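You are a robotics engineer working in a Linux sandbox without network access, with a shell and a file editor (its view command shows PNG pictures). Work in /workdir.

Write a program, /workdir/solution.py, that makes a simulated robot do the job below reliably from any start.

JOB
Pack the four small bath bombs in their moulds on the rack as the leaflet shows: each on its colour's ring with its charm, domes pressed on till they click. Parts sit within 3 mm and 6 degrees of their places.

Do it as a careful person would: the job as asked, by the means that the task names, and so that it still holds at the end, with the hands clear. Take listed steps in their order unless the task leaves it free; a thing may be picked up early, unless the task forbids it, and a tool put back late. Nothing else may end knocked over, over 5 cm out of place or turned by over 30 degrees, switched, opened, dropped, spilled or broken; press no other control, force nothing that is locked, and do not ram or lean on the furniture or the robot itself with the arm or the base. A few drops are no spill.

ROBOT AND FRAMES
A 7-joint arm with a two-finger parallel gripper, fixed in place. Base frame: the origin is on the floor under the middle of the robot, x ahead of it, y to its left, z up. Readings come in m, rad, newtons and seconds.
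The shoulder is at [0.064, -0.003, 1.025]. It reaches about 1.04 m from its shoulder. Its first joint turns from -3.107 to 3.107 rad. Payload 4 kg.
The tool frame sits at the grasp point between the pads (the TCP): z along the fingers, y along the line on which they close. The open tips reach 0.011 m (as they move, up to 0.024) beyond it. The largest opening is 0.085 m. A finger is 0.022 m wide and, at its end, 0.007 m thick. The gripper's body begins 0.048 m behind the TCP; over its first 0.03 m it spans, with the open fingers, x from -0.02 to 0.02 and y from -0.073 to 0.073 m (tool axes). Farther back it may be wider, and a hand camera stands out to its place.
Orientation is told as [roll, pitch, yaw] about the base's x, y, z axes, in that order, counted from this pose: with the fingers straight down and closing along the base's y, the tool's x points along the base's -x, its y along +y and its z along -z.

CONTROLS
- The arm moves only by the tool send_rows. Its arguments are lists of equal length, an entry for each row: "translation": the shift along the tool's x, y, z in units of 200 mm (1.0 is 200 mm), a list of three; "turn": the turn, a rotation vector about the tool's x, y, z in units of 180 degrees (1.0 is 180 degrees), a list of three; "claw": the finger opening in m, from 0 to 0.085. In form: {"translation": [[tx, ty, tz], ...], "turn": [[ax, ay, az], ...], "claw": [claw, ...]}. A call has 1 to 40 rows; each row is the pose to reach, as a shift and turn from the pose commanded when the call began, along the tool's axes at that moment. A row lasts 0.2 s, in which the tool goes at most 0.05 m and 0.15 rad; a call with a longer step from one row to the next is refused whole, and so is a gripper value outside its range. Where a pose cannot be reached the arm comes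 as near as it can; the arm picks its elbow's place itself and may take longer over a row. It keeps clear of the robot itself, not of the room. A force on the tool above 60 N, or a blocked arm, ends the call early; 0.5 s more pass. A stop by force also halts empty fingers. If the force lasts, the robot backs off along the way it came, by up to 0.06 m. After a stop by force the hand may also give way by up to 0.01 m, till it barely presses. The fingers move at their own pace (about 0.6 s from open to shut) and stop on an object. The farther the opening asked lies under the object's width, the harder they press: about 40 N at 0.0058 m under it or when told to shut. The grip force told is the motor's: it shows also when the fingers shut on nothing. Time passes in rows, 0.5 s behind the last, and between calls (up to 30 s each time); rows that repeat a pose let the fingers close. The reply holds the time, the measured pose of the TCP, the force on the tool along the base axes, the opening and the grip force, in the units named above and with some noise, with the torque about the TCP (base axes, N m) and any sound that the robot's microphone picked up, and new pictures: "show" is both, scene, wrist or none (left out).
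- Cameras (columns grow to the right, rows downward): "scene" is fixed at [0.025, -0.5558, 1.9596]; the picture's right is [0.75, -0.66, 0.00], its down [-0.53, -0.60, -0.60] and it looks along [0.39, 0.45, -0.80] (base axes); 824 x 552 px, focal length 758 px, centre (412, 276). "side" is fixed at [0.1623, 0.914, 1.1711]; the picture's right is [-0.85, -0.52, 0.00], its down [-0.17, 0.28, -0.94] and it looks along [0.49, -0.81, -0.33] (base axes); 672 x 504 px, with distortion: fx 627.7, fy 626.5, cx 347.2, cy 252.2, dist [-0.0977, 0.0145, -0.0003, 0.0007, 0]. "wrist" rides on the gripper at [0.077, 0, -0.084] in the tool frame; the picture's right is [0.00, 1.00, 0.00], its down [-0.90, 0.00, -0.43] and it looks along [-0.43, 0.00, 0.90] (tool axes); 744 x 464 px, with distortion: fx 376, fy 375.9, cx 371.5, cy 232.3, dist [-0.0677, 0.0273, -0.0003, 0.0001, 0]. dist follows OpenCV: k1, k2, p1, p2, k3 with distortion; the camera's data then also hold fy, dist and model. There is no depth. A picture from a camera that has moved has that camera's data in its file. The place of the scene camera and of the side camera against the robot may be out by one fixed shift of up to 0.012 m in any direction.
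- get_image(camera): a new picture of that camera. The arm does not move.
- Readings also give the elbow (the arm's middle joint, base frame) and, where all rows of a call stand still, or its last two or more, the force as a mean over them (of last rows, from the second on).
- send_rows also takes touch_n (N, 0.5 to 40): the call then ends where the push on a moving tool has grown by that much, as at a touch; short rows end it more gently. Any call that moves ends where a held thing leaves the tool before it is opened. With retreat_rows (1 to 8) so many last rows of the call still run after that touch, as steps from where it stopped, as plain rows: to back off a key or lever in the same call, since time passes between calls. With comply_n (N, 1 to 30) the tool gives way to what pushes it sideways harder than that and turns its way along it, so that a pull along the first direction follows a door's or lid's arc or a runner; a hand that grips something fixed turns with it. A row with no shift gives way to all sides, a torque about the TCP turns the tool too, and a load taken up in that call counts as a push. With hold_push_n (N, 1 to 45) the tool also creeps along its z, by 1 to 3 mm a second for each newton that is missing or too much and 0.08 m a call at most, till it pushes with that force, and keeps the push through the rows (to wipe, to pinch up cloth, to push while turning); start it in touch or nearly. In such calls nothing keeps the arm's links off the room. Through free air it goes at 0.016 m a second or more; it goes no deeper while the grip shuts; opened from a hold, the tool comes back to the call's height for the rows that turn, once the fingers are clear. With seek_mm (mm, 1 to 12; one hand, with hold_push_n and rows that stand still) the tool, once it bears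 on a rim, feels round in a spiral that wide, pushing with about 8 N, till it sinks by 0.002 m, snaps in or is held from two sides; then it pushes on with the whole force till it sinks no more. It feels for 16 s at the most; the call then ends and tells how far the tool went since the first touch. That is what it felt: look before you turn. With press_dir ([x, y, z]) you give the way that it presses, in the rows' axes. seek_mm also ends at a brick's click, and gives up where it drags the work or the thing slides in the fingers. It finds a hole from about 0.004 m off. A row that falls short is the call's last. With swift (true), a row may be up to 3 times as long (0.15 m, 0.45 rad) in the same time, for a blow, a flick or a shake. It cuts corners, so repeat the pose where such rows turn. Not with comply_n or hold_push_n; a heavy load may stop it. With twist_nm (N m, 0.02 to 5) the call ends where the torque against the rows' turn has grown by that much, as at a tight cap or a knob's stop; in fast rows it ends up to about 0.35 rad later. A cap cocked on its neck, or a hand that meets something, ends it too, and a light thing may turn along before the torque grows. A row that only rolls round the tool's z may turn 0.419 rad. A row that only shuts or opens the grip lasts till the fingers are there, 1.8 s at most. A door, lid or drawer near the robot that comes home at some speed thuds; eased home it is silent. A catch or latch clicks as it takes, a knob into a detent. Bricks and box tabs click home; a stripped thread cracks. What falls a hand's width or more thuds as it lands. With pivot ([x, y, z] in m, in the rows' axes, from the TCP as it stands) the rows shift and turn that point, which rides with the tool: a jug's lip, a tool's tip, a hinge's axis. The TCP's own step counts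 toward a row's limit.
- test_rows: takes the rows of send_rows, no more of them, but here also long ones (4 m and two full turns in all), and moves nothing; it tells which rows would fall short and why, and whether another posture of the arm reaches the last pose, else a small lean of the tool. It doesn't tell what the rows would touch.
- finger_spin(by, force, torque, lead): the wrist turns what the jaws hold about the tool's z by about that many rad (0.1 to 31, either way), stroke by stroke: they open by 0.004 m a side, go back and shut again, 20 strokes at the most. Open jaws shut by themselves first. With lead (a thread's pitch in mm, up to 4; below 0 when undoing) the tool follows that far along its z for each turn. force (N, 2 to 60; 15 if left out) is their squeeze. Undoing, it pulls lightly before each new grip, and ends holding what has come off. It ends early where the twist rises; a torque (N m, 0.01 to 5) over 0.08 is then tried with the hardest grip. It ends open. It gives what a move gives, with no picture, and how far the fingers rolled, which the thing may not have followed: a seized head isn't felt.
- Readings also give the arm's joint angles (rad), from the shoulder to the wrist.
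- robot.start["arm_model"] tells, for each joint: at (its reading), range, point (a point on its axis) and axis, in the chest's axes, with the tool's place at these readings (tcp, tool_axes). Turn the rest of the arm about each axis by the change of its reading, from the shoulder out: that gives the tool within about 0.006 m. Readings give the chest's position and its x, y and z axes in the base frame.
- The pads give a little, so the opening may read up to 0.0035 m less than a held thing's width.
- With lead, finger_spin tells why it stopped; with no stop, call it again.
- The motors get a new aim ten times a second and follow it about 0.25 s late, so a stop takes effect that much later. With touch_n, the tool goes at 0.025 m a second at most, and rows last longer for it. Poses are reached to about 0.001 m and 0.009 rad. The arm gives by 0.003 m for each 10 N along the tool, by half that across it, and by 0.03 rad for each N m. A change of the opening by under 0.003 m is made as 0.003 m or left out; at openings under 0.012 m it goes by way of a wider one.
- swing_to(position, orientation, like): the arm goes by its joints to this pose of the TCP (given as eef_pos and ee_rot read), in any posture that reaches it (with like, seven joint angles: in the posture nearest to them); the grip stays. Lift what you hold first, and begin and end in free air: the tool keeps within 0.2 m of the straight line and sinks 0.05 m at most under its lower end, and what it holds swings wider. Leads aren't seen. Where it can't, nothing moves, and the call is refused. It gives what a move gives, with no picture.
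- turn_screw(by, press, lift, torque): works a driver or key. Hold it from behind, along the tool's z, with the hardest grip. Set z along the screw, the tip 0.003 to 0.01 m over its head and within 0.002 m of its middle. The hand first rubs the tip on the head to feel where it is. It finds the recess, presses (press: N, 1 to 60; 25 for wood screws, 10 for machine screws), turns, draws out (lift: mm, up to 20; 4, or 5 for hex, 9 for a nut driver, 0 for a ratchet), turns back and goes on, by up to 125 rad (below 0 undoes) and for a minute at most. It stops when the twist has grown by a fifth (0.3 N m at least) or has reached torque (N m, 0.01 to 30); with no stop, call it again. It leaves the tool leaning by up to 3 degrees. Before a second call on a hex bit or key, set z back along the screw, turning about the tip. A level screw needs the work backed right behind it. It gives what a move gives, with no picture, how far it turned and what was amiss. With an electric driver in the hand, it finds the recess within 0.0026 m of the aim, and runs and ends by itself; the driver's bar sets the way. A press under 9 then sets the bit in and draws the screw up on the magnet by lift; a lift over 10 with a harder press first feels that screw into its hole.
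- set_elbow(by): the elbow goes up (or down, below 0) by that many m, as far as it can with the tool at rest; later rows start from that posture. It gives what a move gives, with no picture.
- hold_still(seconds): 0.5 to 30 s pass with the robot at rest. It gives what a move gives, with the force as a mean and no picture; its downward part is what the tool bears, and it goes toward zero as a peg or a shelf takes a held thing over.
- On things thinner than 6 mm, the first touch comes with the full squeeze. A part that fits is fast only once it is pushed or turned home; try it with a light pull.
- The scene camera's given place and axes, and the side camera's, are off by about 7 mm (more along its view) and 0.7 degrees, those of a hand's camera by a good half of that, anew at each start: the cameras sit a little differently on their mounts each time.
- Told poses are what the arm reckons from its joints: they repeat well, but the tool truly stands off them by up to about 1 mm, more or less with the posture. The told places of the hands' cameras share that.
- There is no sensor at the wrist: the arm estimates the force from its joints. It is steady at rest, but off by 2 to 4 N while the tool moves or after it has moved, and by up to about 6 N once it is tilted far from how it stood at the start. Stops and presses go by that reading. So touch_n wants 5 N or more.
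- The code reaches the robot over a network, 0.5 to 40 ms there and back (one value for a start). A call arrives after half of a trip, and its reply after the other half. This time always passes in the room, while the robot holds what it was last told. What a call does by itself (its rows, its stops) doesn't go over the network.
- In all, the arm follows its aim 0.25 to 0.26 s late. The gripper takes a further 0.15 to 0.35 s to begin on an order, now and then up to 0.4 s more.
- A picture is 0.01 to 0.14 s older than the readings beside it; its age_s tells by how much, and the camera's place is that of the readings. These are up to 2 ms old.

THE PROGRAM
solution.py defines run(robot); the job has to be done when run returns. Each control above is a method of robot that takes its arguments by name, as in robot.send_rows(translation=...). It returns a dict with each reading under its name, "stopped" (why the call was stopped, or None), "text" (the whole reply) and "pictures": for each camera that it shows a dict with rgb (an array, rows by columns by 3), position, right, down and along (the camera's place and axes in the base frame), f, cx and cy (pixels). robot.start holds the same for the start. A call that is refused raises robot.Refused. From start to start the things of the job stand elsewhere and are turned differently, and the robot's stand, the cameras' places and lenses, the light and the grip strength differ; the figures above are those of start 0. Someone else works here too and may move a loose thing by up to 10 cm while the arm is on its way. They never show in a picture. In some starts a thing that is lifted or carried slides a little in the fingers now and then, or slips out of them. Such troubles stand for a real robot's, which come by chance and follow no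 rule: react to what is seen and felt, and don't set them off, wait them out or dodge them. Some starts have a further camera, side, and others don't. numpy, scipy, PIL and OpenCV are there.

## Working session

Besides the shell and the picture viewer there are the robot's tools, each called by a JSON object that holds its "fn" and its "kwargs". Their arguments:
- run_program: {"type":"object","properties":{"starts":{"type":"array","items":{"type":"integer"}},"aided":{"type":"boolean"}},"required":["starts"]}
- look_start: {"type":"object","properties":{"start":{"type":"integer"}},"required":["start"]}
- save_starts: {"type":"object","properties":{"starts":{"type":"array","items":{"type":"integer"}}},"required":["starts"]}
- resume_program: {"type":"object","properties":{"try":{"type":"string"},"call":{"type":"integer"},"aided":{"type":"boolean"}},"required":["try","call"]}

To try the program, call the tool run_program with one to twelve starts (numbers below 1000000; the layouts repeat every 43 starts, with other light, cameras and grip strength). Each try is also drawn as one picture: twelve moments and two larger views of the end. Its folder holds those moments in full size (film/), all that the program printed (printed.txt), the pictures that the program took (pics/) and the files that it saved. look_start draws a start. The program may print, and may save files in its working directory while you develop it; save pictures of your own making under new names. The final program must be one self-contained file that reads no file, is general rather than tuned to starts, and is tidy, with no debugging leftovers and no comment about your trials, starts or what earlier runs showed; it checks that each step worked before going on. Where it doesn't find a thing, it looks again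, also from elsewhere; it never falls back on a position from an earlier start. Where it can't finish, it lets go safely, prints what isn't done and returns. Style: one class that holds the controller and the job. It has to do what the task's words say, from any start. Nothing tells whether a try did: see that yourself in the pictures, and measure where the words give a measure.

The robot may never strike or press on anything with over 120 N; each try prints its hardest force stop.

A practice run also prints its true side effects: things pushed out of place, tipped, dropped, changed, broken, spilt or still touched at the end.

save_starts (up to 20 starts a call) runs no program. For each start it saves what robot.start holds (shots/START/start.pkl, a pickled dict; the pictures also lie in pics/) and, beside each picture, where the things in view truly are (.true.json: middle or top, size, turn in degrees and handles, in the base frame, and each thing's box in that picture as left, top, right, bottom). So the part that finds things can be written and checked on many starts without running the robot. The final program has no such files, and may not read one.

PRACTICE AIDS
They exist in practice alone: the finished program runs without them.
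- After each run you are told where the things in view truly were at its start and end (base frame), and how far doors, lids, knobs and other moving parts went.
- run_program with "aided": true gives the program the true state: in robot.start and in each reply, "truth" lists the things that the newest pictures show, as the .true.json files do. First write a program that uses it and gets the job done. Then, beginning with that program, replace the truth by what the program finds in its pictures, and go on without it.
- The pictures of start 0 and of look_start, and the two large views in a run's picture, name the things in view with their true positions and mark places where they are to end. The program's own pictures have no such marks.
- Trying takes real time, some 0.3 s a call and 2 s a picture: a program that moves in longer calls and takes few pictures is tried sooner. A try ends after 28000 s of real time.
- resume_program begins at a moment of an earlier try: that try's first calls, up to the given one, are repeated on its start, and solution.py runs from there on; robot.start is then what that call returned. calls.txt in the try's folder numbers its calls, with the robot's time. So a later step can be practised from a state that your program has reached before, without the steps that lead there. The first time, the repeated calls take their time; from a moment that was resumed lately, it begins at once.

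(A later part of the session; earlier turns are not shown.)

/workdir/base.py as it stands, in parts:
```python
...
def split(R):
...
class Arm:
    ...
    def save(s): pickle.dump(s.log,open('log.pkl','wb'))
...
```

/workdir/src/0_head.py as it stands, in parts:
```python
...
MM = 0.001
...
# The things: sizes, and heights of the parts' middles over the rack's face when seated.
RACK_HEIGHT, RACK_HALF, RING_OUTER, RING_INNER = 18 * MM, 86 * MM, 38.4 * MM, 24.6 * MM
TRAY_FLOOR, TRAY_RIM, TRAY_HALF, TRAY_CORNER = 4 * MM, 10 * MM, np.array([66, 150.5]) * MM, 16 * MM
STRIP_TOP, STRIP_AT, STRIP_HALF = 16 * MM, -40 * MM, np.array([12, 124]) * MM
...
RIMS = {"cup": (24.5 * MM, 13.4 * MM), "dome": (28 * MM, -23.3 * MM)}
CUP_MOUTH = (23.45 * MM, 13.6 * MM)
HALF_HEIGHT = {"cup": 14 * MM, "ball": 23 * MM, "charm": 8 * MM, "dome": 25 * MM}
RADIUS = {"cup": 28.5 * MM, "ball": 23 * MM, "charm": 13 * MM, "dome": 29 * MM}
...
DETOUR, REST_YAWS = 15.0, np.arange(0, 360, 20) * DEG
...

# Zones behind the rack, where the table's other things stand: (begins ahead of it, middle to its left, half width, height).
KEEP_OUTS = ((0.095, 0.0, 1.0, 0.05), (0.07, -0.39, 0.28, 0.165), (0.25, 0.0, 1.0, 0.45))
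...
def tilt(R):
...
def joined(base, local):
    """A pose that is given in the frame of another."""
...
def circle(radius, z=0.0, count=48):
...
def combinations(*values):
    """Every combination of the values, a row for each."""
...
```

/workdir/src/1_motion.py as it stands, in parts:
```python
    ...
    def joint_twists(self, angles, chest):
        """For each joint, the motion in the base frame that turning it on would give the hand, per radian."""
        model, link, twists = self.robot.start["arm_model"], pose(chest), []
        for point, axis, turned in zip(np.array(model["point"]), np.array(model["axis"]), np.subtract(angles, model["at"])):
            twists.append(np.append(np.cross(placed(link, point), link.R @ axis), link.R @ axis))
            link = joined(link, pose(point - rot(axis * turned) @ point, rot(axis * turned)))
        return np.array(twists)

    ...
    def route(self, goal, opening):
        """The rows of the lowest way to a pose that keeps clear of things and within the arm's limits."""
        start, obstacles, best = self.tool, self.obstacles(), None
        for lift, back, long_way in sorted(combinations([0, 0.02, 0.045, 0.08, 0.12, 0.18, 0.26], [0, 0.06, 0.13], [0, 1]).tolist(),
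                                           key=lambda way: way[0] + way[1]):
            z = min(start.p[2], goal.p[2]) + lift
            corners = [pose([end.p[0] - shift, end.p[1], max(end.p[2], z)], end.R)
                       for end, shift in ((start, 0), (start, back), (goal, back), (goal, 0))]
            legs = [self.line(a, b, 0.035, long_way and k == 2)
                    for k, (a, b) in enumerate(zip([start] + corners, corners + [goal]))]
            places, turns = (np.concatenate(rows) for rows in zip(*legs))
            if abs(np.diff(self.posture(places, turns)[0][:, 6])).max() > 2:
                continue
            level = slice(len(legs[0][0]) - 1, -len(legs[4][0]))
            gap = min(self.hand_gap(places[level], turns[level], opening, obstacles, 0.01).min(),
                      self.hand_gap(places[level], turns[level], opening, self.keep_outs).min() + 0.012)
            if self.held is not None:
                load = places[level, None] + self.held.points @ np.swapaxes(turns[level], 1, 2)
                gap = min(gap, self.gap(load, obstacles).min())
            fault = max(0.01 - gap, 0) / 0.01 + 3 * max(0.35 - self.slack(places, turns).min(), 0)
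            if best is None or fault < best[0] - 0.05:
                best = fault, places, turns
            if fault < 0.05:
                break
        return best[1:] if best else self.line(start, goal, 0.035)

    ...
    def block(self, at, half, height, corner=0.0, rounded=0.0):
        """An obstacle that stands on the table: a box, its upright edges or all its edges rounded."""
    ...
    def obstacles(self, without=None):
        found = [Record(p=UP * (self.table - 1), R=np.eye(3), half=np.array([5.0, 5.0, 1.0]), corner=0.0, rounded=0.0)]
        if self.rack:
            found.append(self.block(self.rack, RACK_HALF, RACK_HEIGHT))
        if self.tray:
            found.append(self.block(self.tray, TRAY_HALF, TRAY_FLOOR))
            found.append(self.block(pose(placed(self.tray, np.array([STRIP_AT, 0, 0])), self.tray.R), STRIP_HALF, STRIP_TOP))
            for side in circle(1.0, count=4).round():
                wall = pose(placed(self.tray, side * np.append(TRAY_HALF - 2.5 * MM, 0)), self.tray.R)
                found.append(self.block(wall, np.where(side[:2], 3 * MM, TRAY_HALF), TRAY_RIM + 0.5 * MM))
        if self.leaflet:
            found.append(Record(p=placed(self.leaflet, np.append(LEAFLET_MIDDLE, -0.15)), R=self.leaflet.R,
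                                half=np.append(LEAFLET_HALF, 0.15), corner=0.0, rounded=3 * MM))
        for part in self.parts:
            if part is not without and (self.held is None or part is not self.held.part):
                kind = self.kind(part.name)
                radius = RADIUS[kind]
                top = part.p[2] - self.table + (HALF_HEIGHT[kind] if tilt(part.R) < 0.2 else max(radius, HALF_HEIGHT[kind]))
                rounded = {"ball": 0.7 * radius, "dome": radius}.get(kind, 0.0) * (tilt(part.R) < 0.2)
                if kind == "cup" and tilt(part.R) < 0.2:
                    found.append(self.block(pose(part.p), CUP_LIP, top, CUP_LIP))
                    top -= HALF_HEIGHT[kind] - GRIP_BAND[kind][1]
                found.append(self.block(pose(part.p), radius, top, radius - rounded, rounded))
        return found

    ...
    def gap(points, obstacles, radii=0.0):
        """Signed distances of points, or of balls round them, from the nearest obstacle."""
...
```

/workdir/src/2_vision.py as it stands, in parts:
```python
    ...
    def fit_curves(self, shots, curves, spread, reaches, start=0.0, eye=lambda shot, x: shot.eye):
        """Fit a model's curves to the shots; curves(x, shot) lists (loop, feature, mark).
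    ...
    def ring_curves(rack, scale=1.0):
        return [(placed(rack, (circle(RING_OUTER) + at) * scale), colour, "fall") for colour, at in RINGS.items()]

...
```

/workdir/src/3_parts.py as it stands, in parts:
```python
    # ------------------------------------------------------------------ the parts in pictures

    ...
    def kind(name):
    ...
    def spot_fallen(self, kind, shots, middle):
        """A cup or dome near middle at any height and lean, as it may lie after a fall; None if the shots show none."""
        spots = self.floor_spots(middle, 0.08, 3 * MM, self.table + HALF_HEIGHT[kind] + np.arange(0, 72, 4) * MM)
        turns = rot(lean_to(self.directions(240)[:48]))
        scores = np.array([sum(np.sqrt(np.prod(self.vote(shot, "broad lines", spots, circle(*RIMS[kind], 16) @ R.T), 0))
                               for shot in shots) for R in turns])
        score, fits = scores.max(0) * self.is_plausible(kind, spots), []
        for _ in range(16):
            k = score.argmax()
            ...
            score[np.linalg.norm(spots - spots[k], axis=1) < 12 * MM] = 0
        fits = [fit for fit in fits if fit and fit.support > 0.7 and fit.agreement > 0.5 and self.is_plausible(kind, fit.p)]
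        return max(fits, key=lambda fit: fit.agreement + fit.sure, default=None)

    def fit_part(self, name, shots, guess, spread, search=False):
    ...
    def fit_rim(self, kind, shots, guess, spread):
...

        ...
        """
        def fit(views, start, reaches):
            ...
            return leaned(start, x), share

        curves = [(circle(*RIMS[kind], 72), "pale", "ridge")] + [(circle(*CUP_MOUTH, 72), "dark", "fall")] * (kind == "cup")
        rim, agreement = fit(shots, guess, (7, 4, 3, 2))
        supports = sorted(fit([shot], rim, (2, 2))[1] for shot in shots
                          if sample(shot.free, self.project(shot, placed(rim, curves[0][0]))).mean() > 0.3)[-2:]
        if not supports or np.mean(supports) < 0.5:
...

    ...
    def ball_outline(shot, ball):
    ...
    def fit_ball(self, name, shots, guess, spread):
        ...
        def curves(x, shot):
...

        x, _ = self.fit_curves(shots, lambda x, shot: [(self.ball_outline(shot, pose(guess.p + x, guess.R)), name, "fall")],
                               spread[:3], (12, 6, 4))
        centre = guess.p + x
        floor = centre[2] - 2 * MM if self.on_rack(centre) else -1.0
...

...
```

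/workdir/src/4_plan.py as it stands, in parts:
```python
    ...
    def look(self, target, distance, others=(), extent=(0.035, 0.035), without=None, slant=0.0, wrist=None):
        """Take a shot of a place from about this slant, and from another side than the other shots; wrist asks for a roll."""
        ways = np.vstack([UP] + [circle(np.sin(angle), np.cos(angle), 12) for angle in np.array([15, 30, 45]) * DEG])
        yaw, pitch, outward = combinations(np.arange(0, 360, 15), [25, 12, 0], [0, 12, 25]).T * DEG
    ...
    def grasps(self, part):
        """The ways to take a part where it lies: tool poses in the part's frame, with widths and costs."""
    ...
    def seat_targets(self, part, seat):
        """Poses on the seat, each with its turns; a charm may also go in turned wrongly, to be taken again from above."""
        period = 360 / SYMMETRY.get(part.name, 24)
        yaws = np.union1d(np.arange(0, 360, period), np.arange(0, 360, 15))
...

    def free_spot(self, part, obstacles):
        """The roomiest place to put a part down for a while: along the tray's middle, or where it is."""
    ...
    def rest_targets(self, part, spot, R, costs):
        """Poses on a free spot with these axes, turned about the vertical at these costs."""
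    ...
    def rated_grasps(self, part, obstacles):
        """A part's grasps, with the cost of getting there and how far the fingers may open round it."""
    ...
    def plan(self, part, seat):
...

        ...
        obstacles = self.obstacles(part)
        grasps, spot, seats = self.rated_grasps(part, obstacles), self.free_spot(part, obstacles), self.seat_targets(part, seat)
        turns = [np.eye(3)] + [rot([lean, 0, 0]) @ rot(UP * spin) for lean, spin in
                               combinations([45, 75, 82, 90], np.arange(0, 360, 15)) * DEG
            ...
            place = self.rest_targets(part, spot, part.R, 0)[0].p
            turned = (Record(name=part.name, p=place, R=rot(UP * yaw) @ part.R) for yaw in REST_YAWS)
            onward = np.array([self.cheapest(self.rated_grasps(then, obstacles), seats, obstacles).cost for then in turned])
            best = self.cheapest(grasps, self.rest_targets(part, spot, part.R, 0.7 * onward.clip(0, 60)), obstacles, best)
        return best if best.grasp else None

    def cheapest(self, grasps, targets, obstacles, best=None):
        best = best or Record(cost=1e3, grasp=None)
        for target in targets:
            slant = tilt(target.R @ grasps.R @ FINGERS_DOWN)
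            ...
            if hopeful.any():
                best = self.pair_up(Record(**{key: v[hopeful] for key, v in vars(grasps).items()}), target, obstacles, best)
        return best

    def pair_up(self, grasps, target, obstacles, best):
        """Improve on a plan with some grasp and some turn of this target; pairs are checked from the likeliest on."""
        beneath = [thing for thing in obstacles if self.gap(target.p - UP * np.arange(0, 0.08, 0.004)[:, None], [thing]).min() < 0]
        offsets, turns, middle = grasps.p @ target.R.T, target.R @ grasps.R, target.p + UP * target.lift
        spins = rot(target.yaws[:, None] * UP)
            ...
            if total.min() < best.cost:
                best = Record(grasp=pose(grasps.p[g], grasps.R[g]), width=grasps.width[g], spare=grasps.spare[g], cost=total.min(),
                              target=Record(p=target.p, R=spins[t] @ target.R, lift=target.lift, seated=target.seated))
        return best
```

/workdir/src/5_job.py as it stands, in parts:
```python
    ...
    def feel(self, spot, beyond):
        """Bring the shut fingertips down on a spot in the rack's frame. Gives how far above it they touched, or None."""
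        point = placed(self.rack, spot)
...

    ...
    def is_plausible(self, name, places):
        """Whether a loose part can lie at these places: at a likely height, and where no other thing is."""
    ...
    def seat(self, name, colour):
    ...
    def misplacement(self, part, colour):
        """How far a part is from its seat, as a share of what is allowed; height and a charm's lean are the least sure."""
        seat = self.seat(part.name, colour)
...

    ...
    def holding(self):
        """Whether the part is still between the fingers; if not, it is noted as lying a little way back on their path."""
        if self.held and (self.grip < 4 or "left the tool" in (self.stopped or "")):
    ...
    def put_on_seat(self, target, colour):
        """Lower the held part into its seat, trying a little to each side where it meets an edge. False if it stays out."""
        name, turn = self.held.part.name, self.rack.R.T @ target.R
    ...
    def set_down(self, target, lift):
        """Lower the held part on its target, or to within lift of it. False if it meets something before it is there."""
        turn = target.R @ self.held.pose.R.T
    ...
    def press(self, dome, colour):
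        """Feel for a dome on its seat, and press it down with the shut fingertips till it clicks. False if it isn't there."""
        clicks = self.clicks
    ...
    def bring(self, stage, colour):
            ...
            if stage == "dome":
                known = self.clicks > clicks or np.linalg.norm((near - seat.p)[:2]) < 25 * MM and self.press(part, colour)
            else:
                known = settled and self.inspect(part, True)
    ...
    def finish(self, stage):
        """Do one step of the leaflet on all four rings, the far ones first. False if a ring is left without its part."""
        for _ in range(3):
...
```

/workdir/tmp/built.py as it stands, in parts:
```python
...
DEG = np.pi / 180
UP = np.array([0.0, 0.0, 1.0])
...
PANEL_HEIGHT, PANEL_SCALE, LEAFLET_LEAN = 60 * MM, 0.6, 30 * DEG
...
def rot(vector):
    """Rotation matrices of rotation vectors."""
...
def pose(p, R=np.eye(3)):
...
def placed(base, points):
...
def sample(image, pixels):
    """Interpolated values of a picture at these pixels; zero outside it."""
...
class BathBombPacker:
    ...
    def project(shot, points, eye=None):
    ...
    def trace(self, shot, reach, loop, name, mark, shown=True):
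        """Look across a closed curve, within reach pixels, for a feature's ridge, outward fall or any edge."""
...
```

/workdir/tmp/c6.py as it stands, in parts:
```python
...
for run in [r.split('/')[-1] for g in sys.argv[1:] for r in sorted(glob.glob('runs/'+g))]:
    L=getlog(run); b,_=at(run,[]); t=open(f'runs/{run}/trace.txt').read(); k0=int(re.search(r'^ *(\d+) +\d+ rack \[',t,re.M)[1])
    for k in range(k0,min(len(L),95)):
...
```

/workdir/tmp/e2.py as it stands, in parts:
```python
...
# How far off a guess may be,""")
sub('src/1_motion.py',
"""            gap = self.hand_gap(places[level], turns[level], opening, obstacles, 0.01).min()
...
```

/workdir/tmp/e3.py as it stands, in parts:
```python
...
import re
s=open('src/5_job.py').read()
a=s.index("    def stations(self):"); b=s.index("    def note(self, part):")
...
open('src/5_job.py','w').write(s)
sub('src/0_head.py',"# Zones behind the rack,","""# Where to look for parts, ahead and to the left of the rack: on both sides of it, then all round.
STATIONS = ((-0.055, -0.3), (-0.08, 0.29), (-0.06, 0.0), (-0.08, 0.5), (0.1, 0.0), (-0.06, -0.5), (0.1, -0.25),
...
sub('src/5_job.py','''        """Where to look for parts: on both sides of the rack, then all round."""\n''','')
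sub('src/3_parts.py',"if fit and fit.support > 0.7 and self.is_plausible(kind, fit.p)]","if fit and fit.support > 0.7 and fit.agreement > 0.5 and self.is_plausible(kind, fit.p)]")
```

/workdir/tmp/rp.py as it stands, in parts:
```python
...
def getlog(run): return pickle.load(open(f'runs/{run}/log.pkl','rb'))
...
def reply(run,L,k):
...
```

View /workdir/tmp/a.png

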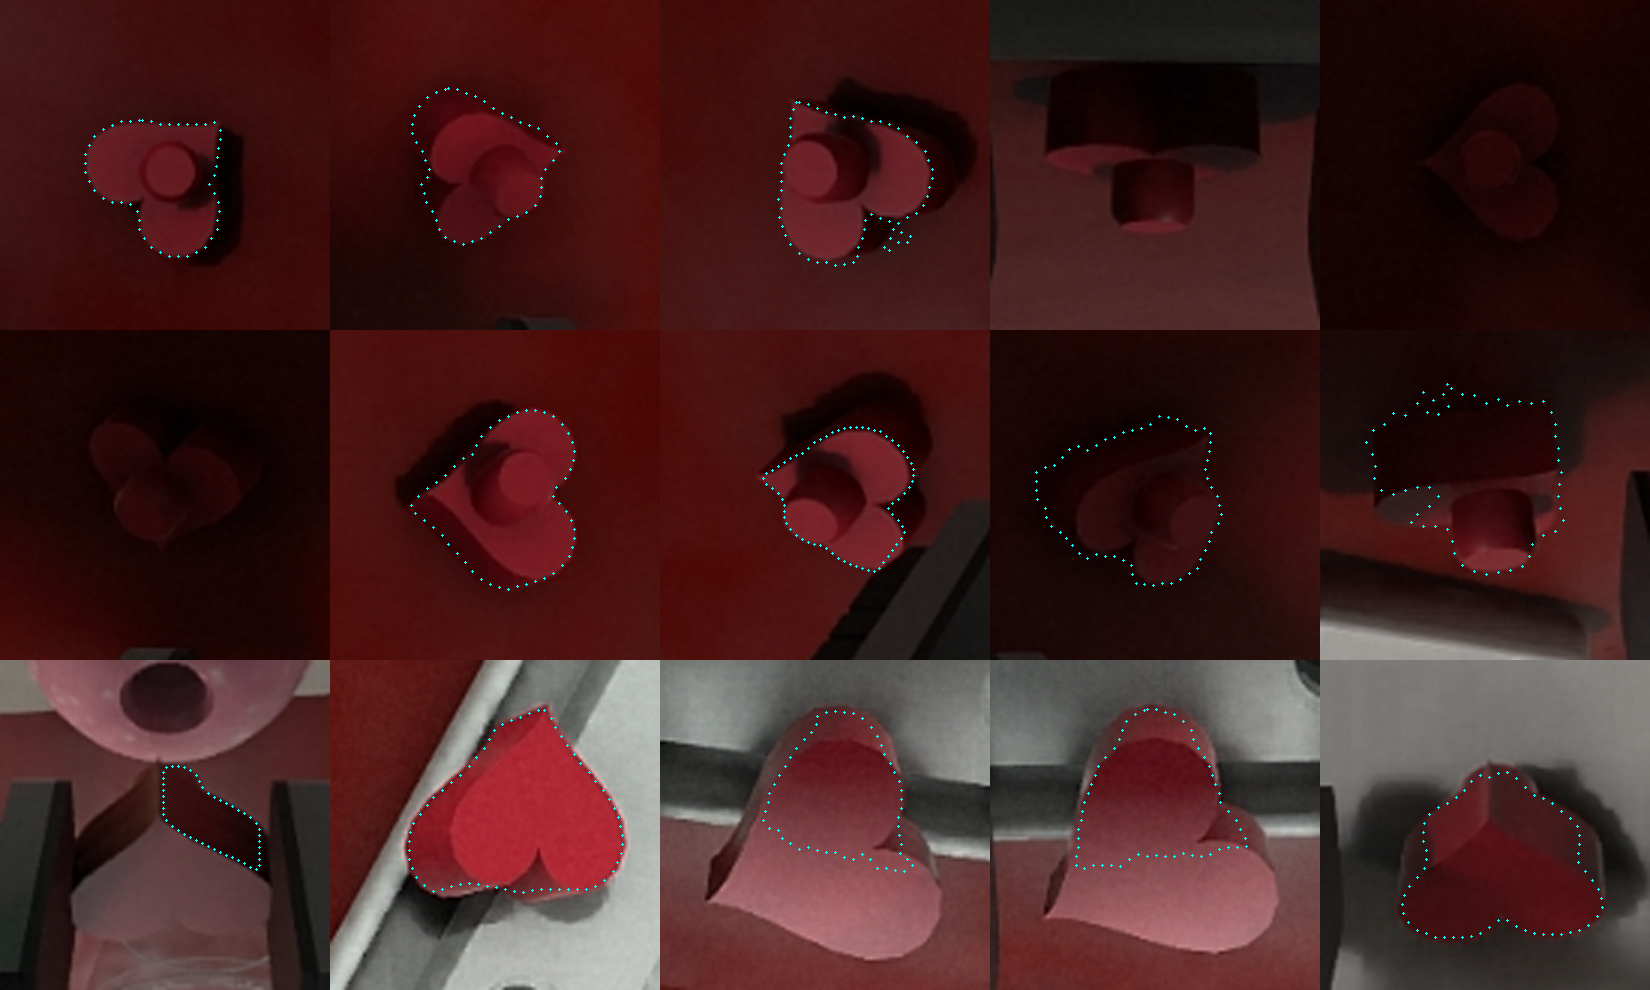

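```bash
cd /workdir; grep -l "leaflet None" runs/02[5-9]*/trace.txt; python - <<'E'
from tmp.t11 import *
import glob,re
ims=[]
for run in sorted(glob.glob('runs/02[5679]_*'))[::-1]:
    run=run.split('/')[-1]; L=getlog(run); t=open(f'runs/{run}/trace.txt').read()
    m=re.search(r'leaflet (\[[^\]]*\])',t)
    if not m: continue
    b,_=at(run,[]); ks=[k for k in range(1,8) if 'wrist' in (L[k][2].get('pictures') or {})]
    lf=pose(np.array(eval(m[1]))/1e3,rot(UP*-90*DEG)@rot([90*DEG-LEAFLET_LEAN,0,0]))
    s=dev(b,reply(run,L,ks[0]))
    X,Y=np.meshgrid(np.linspace(-.08,.08,260),np.linspace(.07,-.06,210)); P=placed(lf,np.stack([X,Y,0*X],-1))
    ims.append(sample(s.raw,b.project(s,P)))
Image.fromarray(np.vstack([np.hstack(ims[i:i+6]) for i in (0,6,12,18)])).save('tmp/a.png')
E
```

```text
runs/025_start117/trace.txt
runs/025_start119/trace.txt
```

View /workdir/tmp/a.png

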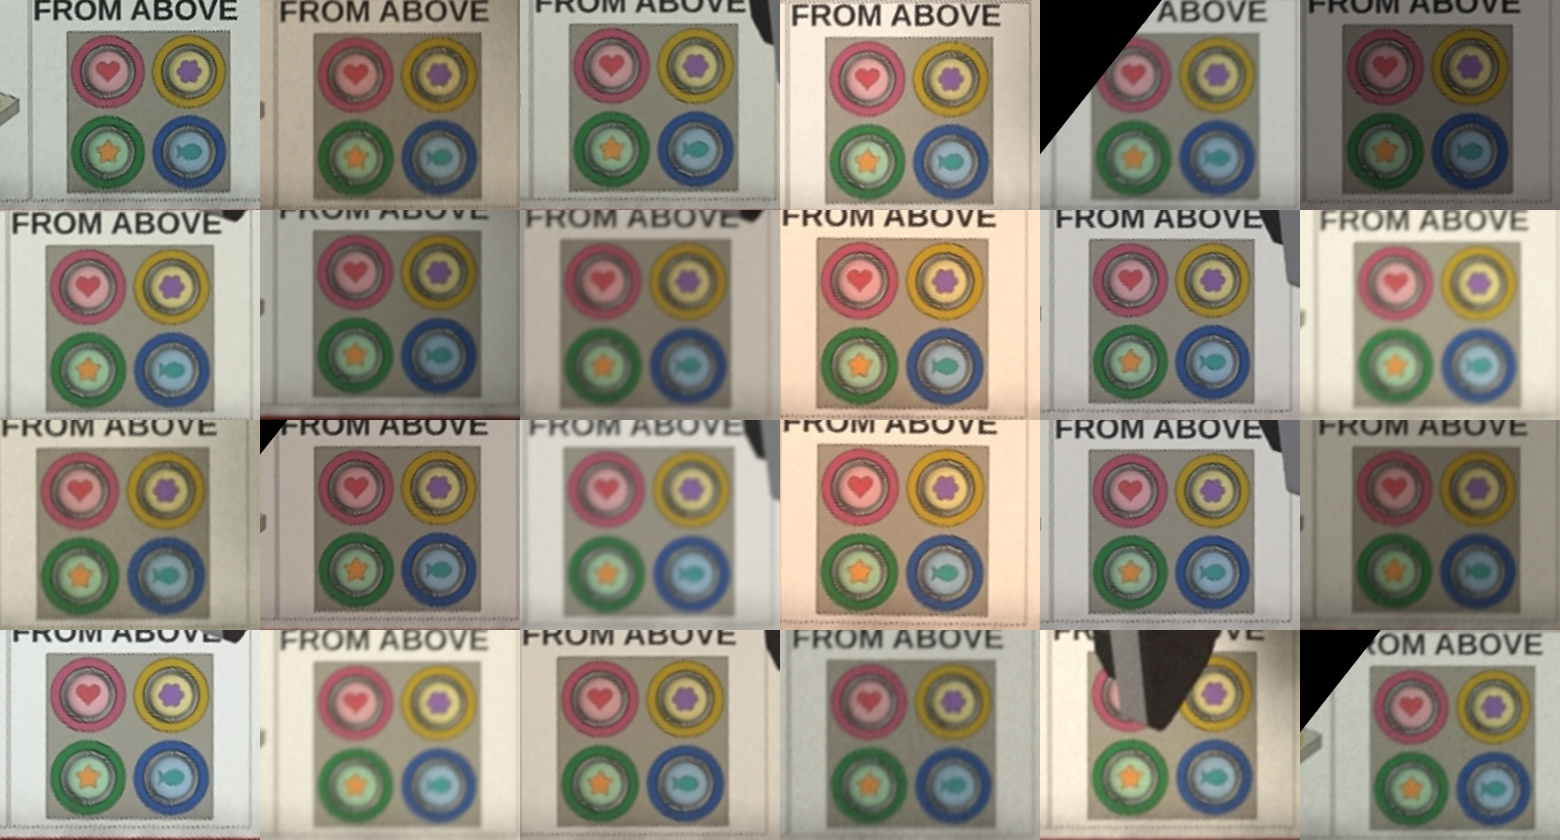

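```bash
cd /workdir; python - <<'E'
from tmp.ed import sub
H,M,V,P,L,J=('src/'+f for f in ('0_head.py','1_motion.py','2_vision.py','3_parts.py','4_plan.py','5_job.py'))
sub(H,'RACK_HEIGHT, RACK_HALF, RING_OUTER, RING_INNER = 18 * MM, 86 * MM, 38.4 * MM, 24.6 * MM','RACK_HEIGHT, RACK_HALF, RING_RADIUS = 18 * MM, 86 * MM, 38.4 * MM')
sub(V,'circle(RING_OUTER)','circle(RING_RADIUS)')
sub(H,"# Zones behind the rack, where the table's other things stand: (begins ahead of it, middle to its left, half width, height).",
      "# Zones behind the rack, where other things stand: (begins ahead of it, middle to its left, half width, height).")
sub(M,'''        for point, axis, turned in zip(np.array(model["point"]), np.array(model["axis"]), np.subtract(angles, model["at"])):
            twists.append(np.append(np.cross(placed(link, point), link.R @ axis), link.R @ axis))
            link = joined(link, pose(point - rot(axis * turned) @ point, rot(axis * turned)))
''','''        for point, axis, at, angle in zip(np.array(model["point"]), np.array(model["axis"]), model["at"], angles):
            twists.append(np.append(np.cross(placed(link, point), link.R @ axis), link.R @ axis))
            turn = rot(axis * (angle - at))
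            link = joined(link, pose(point - turn @ point, turn))
''')
sub(M,'''        for lift, back, long_way in sorted(combinations([0, 0.02, 0.045, 0.08, 0.12, 0.18, 0.26], [0, 0.06, 0.13], [0, 1]).tolist(),
                                           key=lambda way: way[0] + way[1]):
''','''        ways = combinations([0, 0.02, 0.045, 0.08, 0.12, 0.18, 0.26], [0, 0.06, 0.13], [0, 1]).tolist()
        for lift, back, long_way in sorted(ways, key=lambda way: way[0] + way[1]):
''')
sub(M,'''            found.append(self.block(pose(placed(self.tray, np.array([STRIP_AT, 0, 0])), self.tray.R), STRIP_HALF, STRIP_TOP))
''','''            found.append(self.block(joined(self.tray, pose([STRIP_AT, 0, 0])), STRIP_HALF, STRIP_TOP))
''')
sub(M,'''                wall = pose(placed(self.tray, side * np.append(TRAY_HALF - 2.5 * MM, 0)), self.tray.R)
''','''                wall = joined(self.tray, pose(side * np.append(TRAY_HALF - 2.5 * MM, 0)))
''')
sub(M,'''                kind = self.kind(part.name)
                radius = RADIUS[kind]
                top = part.p[2] - self.table + (HALF_HEIGHT[kind] if tilt(part.R) < 0.2 else max(radius, HALF_HEIGHT[kind]))
                rounded = {"ball": 0.7 * radius, "dome": radius}.get(kind, 0.0) * (tilt(part.R) < 0.2)
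                if kind == "cup" and tilt(part.R) < 0.2:
''','''                kind, upright = self.kind(part.name), tilt(part.R) < 0.2
                radius = RADIUS[kind]
                top = part.p[2] - self.table + (HALF_HEIGHT[kind] if upright else radius)
                rounded = {"ball": 0.7 * radius, "dome": radius}.get(kind, 0.0) * upright
                if kind == "cup" and upright:
''')
sub(P,'''        fits = [fit for fit in fits if fit and fit.support > 0.7 and fit.agreement > 0.5 and self.is_plausible(kind, fit.p)]
''','''        fits = [fit for fit in fits
                if fit and fit.support > 0.7 and fit.agreement > 0.5 and self.is_plausible(kind, fit.p)]
''')
sub(P,'''        curves = [(circle(*RIMS[kind], 72), "pale", "ridge")] + [(circle(*CUP_MOUTH, 72), "dark", "fall")] * (kind == "cup")
''','''        curves = [(circle(*RIMS[kind], 72), "pale", "ridge")]
        if kind == "cup":
            curves.append((circle(*CUP_MOUTH, 72), "dark", "fall"))
''')
sub(P,'''        x, _ = self.fit_curves(shots, lambda x, shot: [(self.ball_outline(shot, pose(guess.p + x, guess.R)), name, "fall")],
                               spread[:3], (12, 6, 4))
''','''        def patch(x, shot):
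            return [(self.ball_outline(shot, pose(guess.p + x, guess.R)), name, "fall")]

        x, _ = self.fit_curves(shots, patch, spread[:3], (12, 6, 4))
''')
sub(L,'''        """Take a shot of a place from about this slant, and from another side than the other shots; wrist asks for a roll."""
''','''        """Take a shot of a place, from another side than the other shots.

        extent is the half size of what should be in view, without the part that may stand in the line of sight;
        slant and wrist ask for a slant of the view and for an angle of the last joint.
        """
''')
sub(L,'''        """Poses on the seat, each with its turns; a charm may also go in turned wrongly, to be taken again from above."""
''','''        """Poses on the seat, each with its turns; a charm may also go in turned wrongly, to be taken again."""
''')
sub(L,'''        grasps, spot, seats = self.rated_grasps(part, obstacles), self.free_spot(part, obstacles), self.seat_targets(part, seat)
''','''        grasps, spot = self.rated_grasps(part, obstacles), self.free_spot(part, obstacles)
        seats = self.seat_targets(part, seat)
''')
sub(L,'''            turned = (Record(name=part.name, p=place, R=rot(UP * yaw) @ part.R) for yaw in REST_YAWS)
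            onward = np.array([self.cheapest(self.rated_grasps(then, obstacles), seats, obstacles).cost for then in turned])
            best = self.cheapest(grasps, self.rest_targets(part, spot, part.R, 0.7 * onward.clip(0, 60)), obstacles, best)
''','''            turned = (Record(name=part.name, p=place, R=rot(UP * yaw) @ part.R) for yaw in REST_YAWS)
            onward = [self.cheapest(self.rated_grasps(then, obstacles), seats, obstacles).cost for then in turned]
            turning = self.rest_targets(part, spot, part.R, 0.7 * np.minimum(onward, 60))
            best = self.cheapest(grasps, turning, obstacles, best)
''')
sub(L,'''    def cheapest(self, grasps, targets, obstacles, best=None):
''','''    def cheapest(self, grasps, targets, obstacles, best=None):
        """The cheapest plan with these grasps and targets, or the best so far if none beats it."""
''')
sub(L,'''                best = self.pair_up(Record(**{key: v[hopeful] for key, v in vars(grasps).items()}), target, obstacles, best)
''','''                chosen = Record(**{key: values[hopeful] for key, values in vars(grasps).items()})
                best = self.pair_up(chosen, target, obstacles, best)
''')
sub(L,'''        beneath = [thing for thing in obstacles if self.gap(target.p - UP * np.arange(0, 0.08, 0.004)[:, None], [thing]).min() < 0]
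''','''        plumb = target.p - UP * np.arange(0, 0.08, 0.004)[:, None]
        beneath = [thing for thing in obstacles if self.gap(plumb, [thing]).min() < 0]
''')
sub(L,'''                best = Record(grasp=pose(grasps.p[g], grasps.R[g]), width=grasps.width[g], spare=grasps.spare[g], cost=total.min(),
                              target=Record(p=target.p, R=spins[t] @ target.R, lift=target.lift, seated=target.seated))
''','''                goal = Record(p=target.p, R=spins[t] @ target.R, lift=target.lift, seated=target.seated)
                best = Record(grasp=pose(grasps.p[g], grasps.R[g]), width=grasps.width[g], spare=grasps.spare[g],
                              target=goal, cost=total.min())
''')
sub(J,'"""Bring the shut fingertips down on a spot in the rack\'s frame. Gives how far above it they touched, or None."""','"""Bring the shut fingertips down on a spot in the rack\'s frame. Gives how far over it they touch, or None."""')
sub(J,'"""How far a part is from its seat, as a share of what is allowed; height and a charm\'s lean are the least sure."""','"""How far a part is from its seat, as a share of what is allowed; height and lean are the least sure."""')
sub(J,'"""Whether the part is still between the fingers; if not, it is noted as lying a little way back on their path."""','"""Whether the part is still between the fingers; if not, it is noted as lying a little way back."""')
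sub(J,'"""Lower the held part into its seat, trying a little to each side where it meets an edge. False if it stays out."""','"""Lower the held part into its seat, or a little to each side if it meets an edge. False if it stays out."""')
sub(J,'"""Lower the held part on its target, or to within lift of it. False if it meets something before it is there."""','"""Lower the held part on its target, or to within lift of it. False if it meets something sooner."""')
sub(J,'"""Feel for a dome on its seat, and press it down with the shut fingertips till it clicks. False if it isn\'t there."""','"""Feel for a dome on its seat, and press it with the shut fingertips till it clicks. False if it is gone."""')
sub(J,'''                known = self.clicks > clicks or np.linalg.norm((near - seat.p)[:2]) < 25 * MM and self.press(part, colour)
''','''                on_ring = np.linalg.norm((near - seat.p)[:2]) < 25 * MM
                known = self.clicks > clicks or on_ring and self.press(part, colour)
''')
sub(J,'"""Do one step of the leaflet on all four rings, the far ones first. False if a ring is left without its part."""','"""Do one step of the leaflet on all four rings, the far ones first. False if one is left without its part."""')
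E
awk 'length>120{print FILENAME": "FNR": "length}' src/*.py; python -m tmp.mk dbg && python -m tmp.smoke 029_start53 120 | tail -5; rm -f trace.txt log.pkl; python -m tmp.p8
```

```text
1823 lines

EVENTS

packed 4 calls 121 pics 43 time 265.2

part t89 y-88 cost 33.2 w 25.3 lean 7->7 seated False target t89 y32 p [0.645 0.161 0.751] lift 0.0 cpu 15.2
part t89 y32 cost 21.6 w 25.3 lean 52->38 seated True target t0 y180 p [ 0.662 -0.043  0.805] lift 1.5 cpu 1.3
part t90 y-165 cost 34.2 w 25.3 lean 46->45 seated False target t0 y-140 p [0.603 0.159 0.752] lift 6.0 cpu 15.9
part t0 y-140 cost 1.0 w 24.8 lean 0->0 seated True target t0 y-94 p [ 0.621 -0.043  0.805] lift 0.0 cpu 2.5
```

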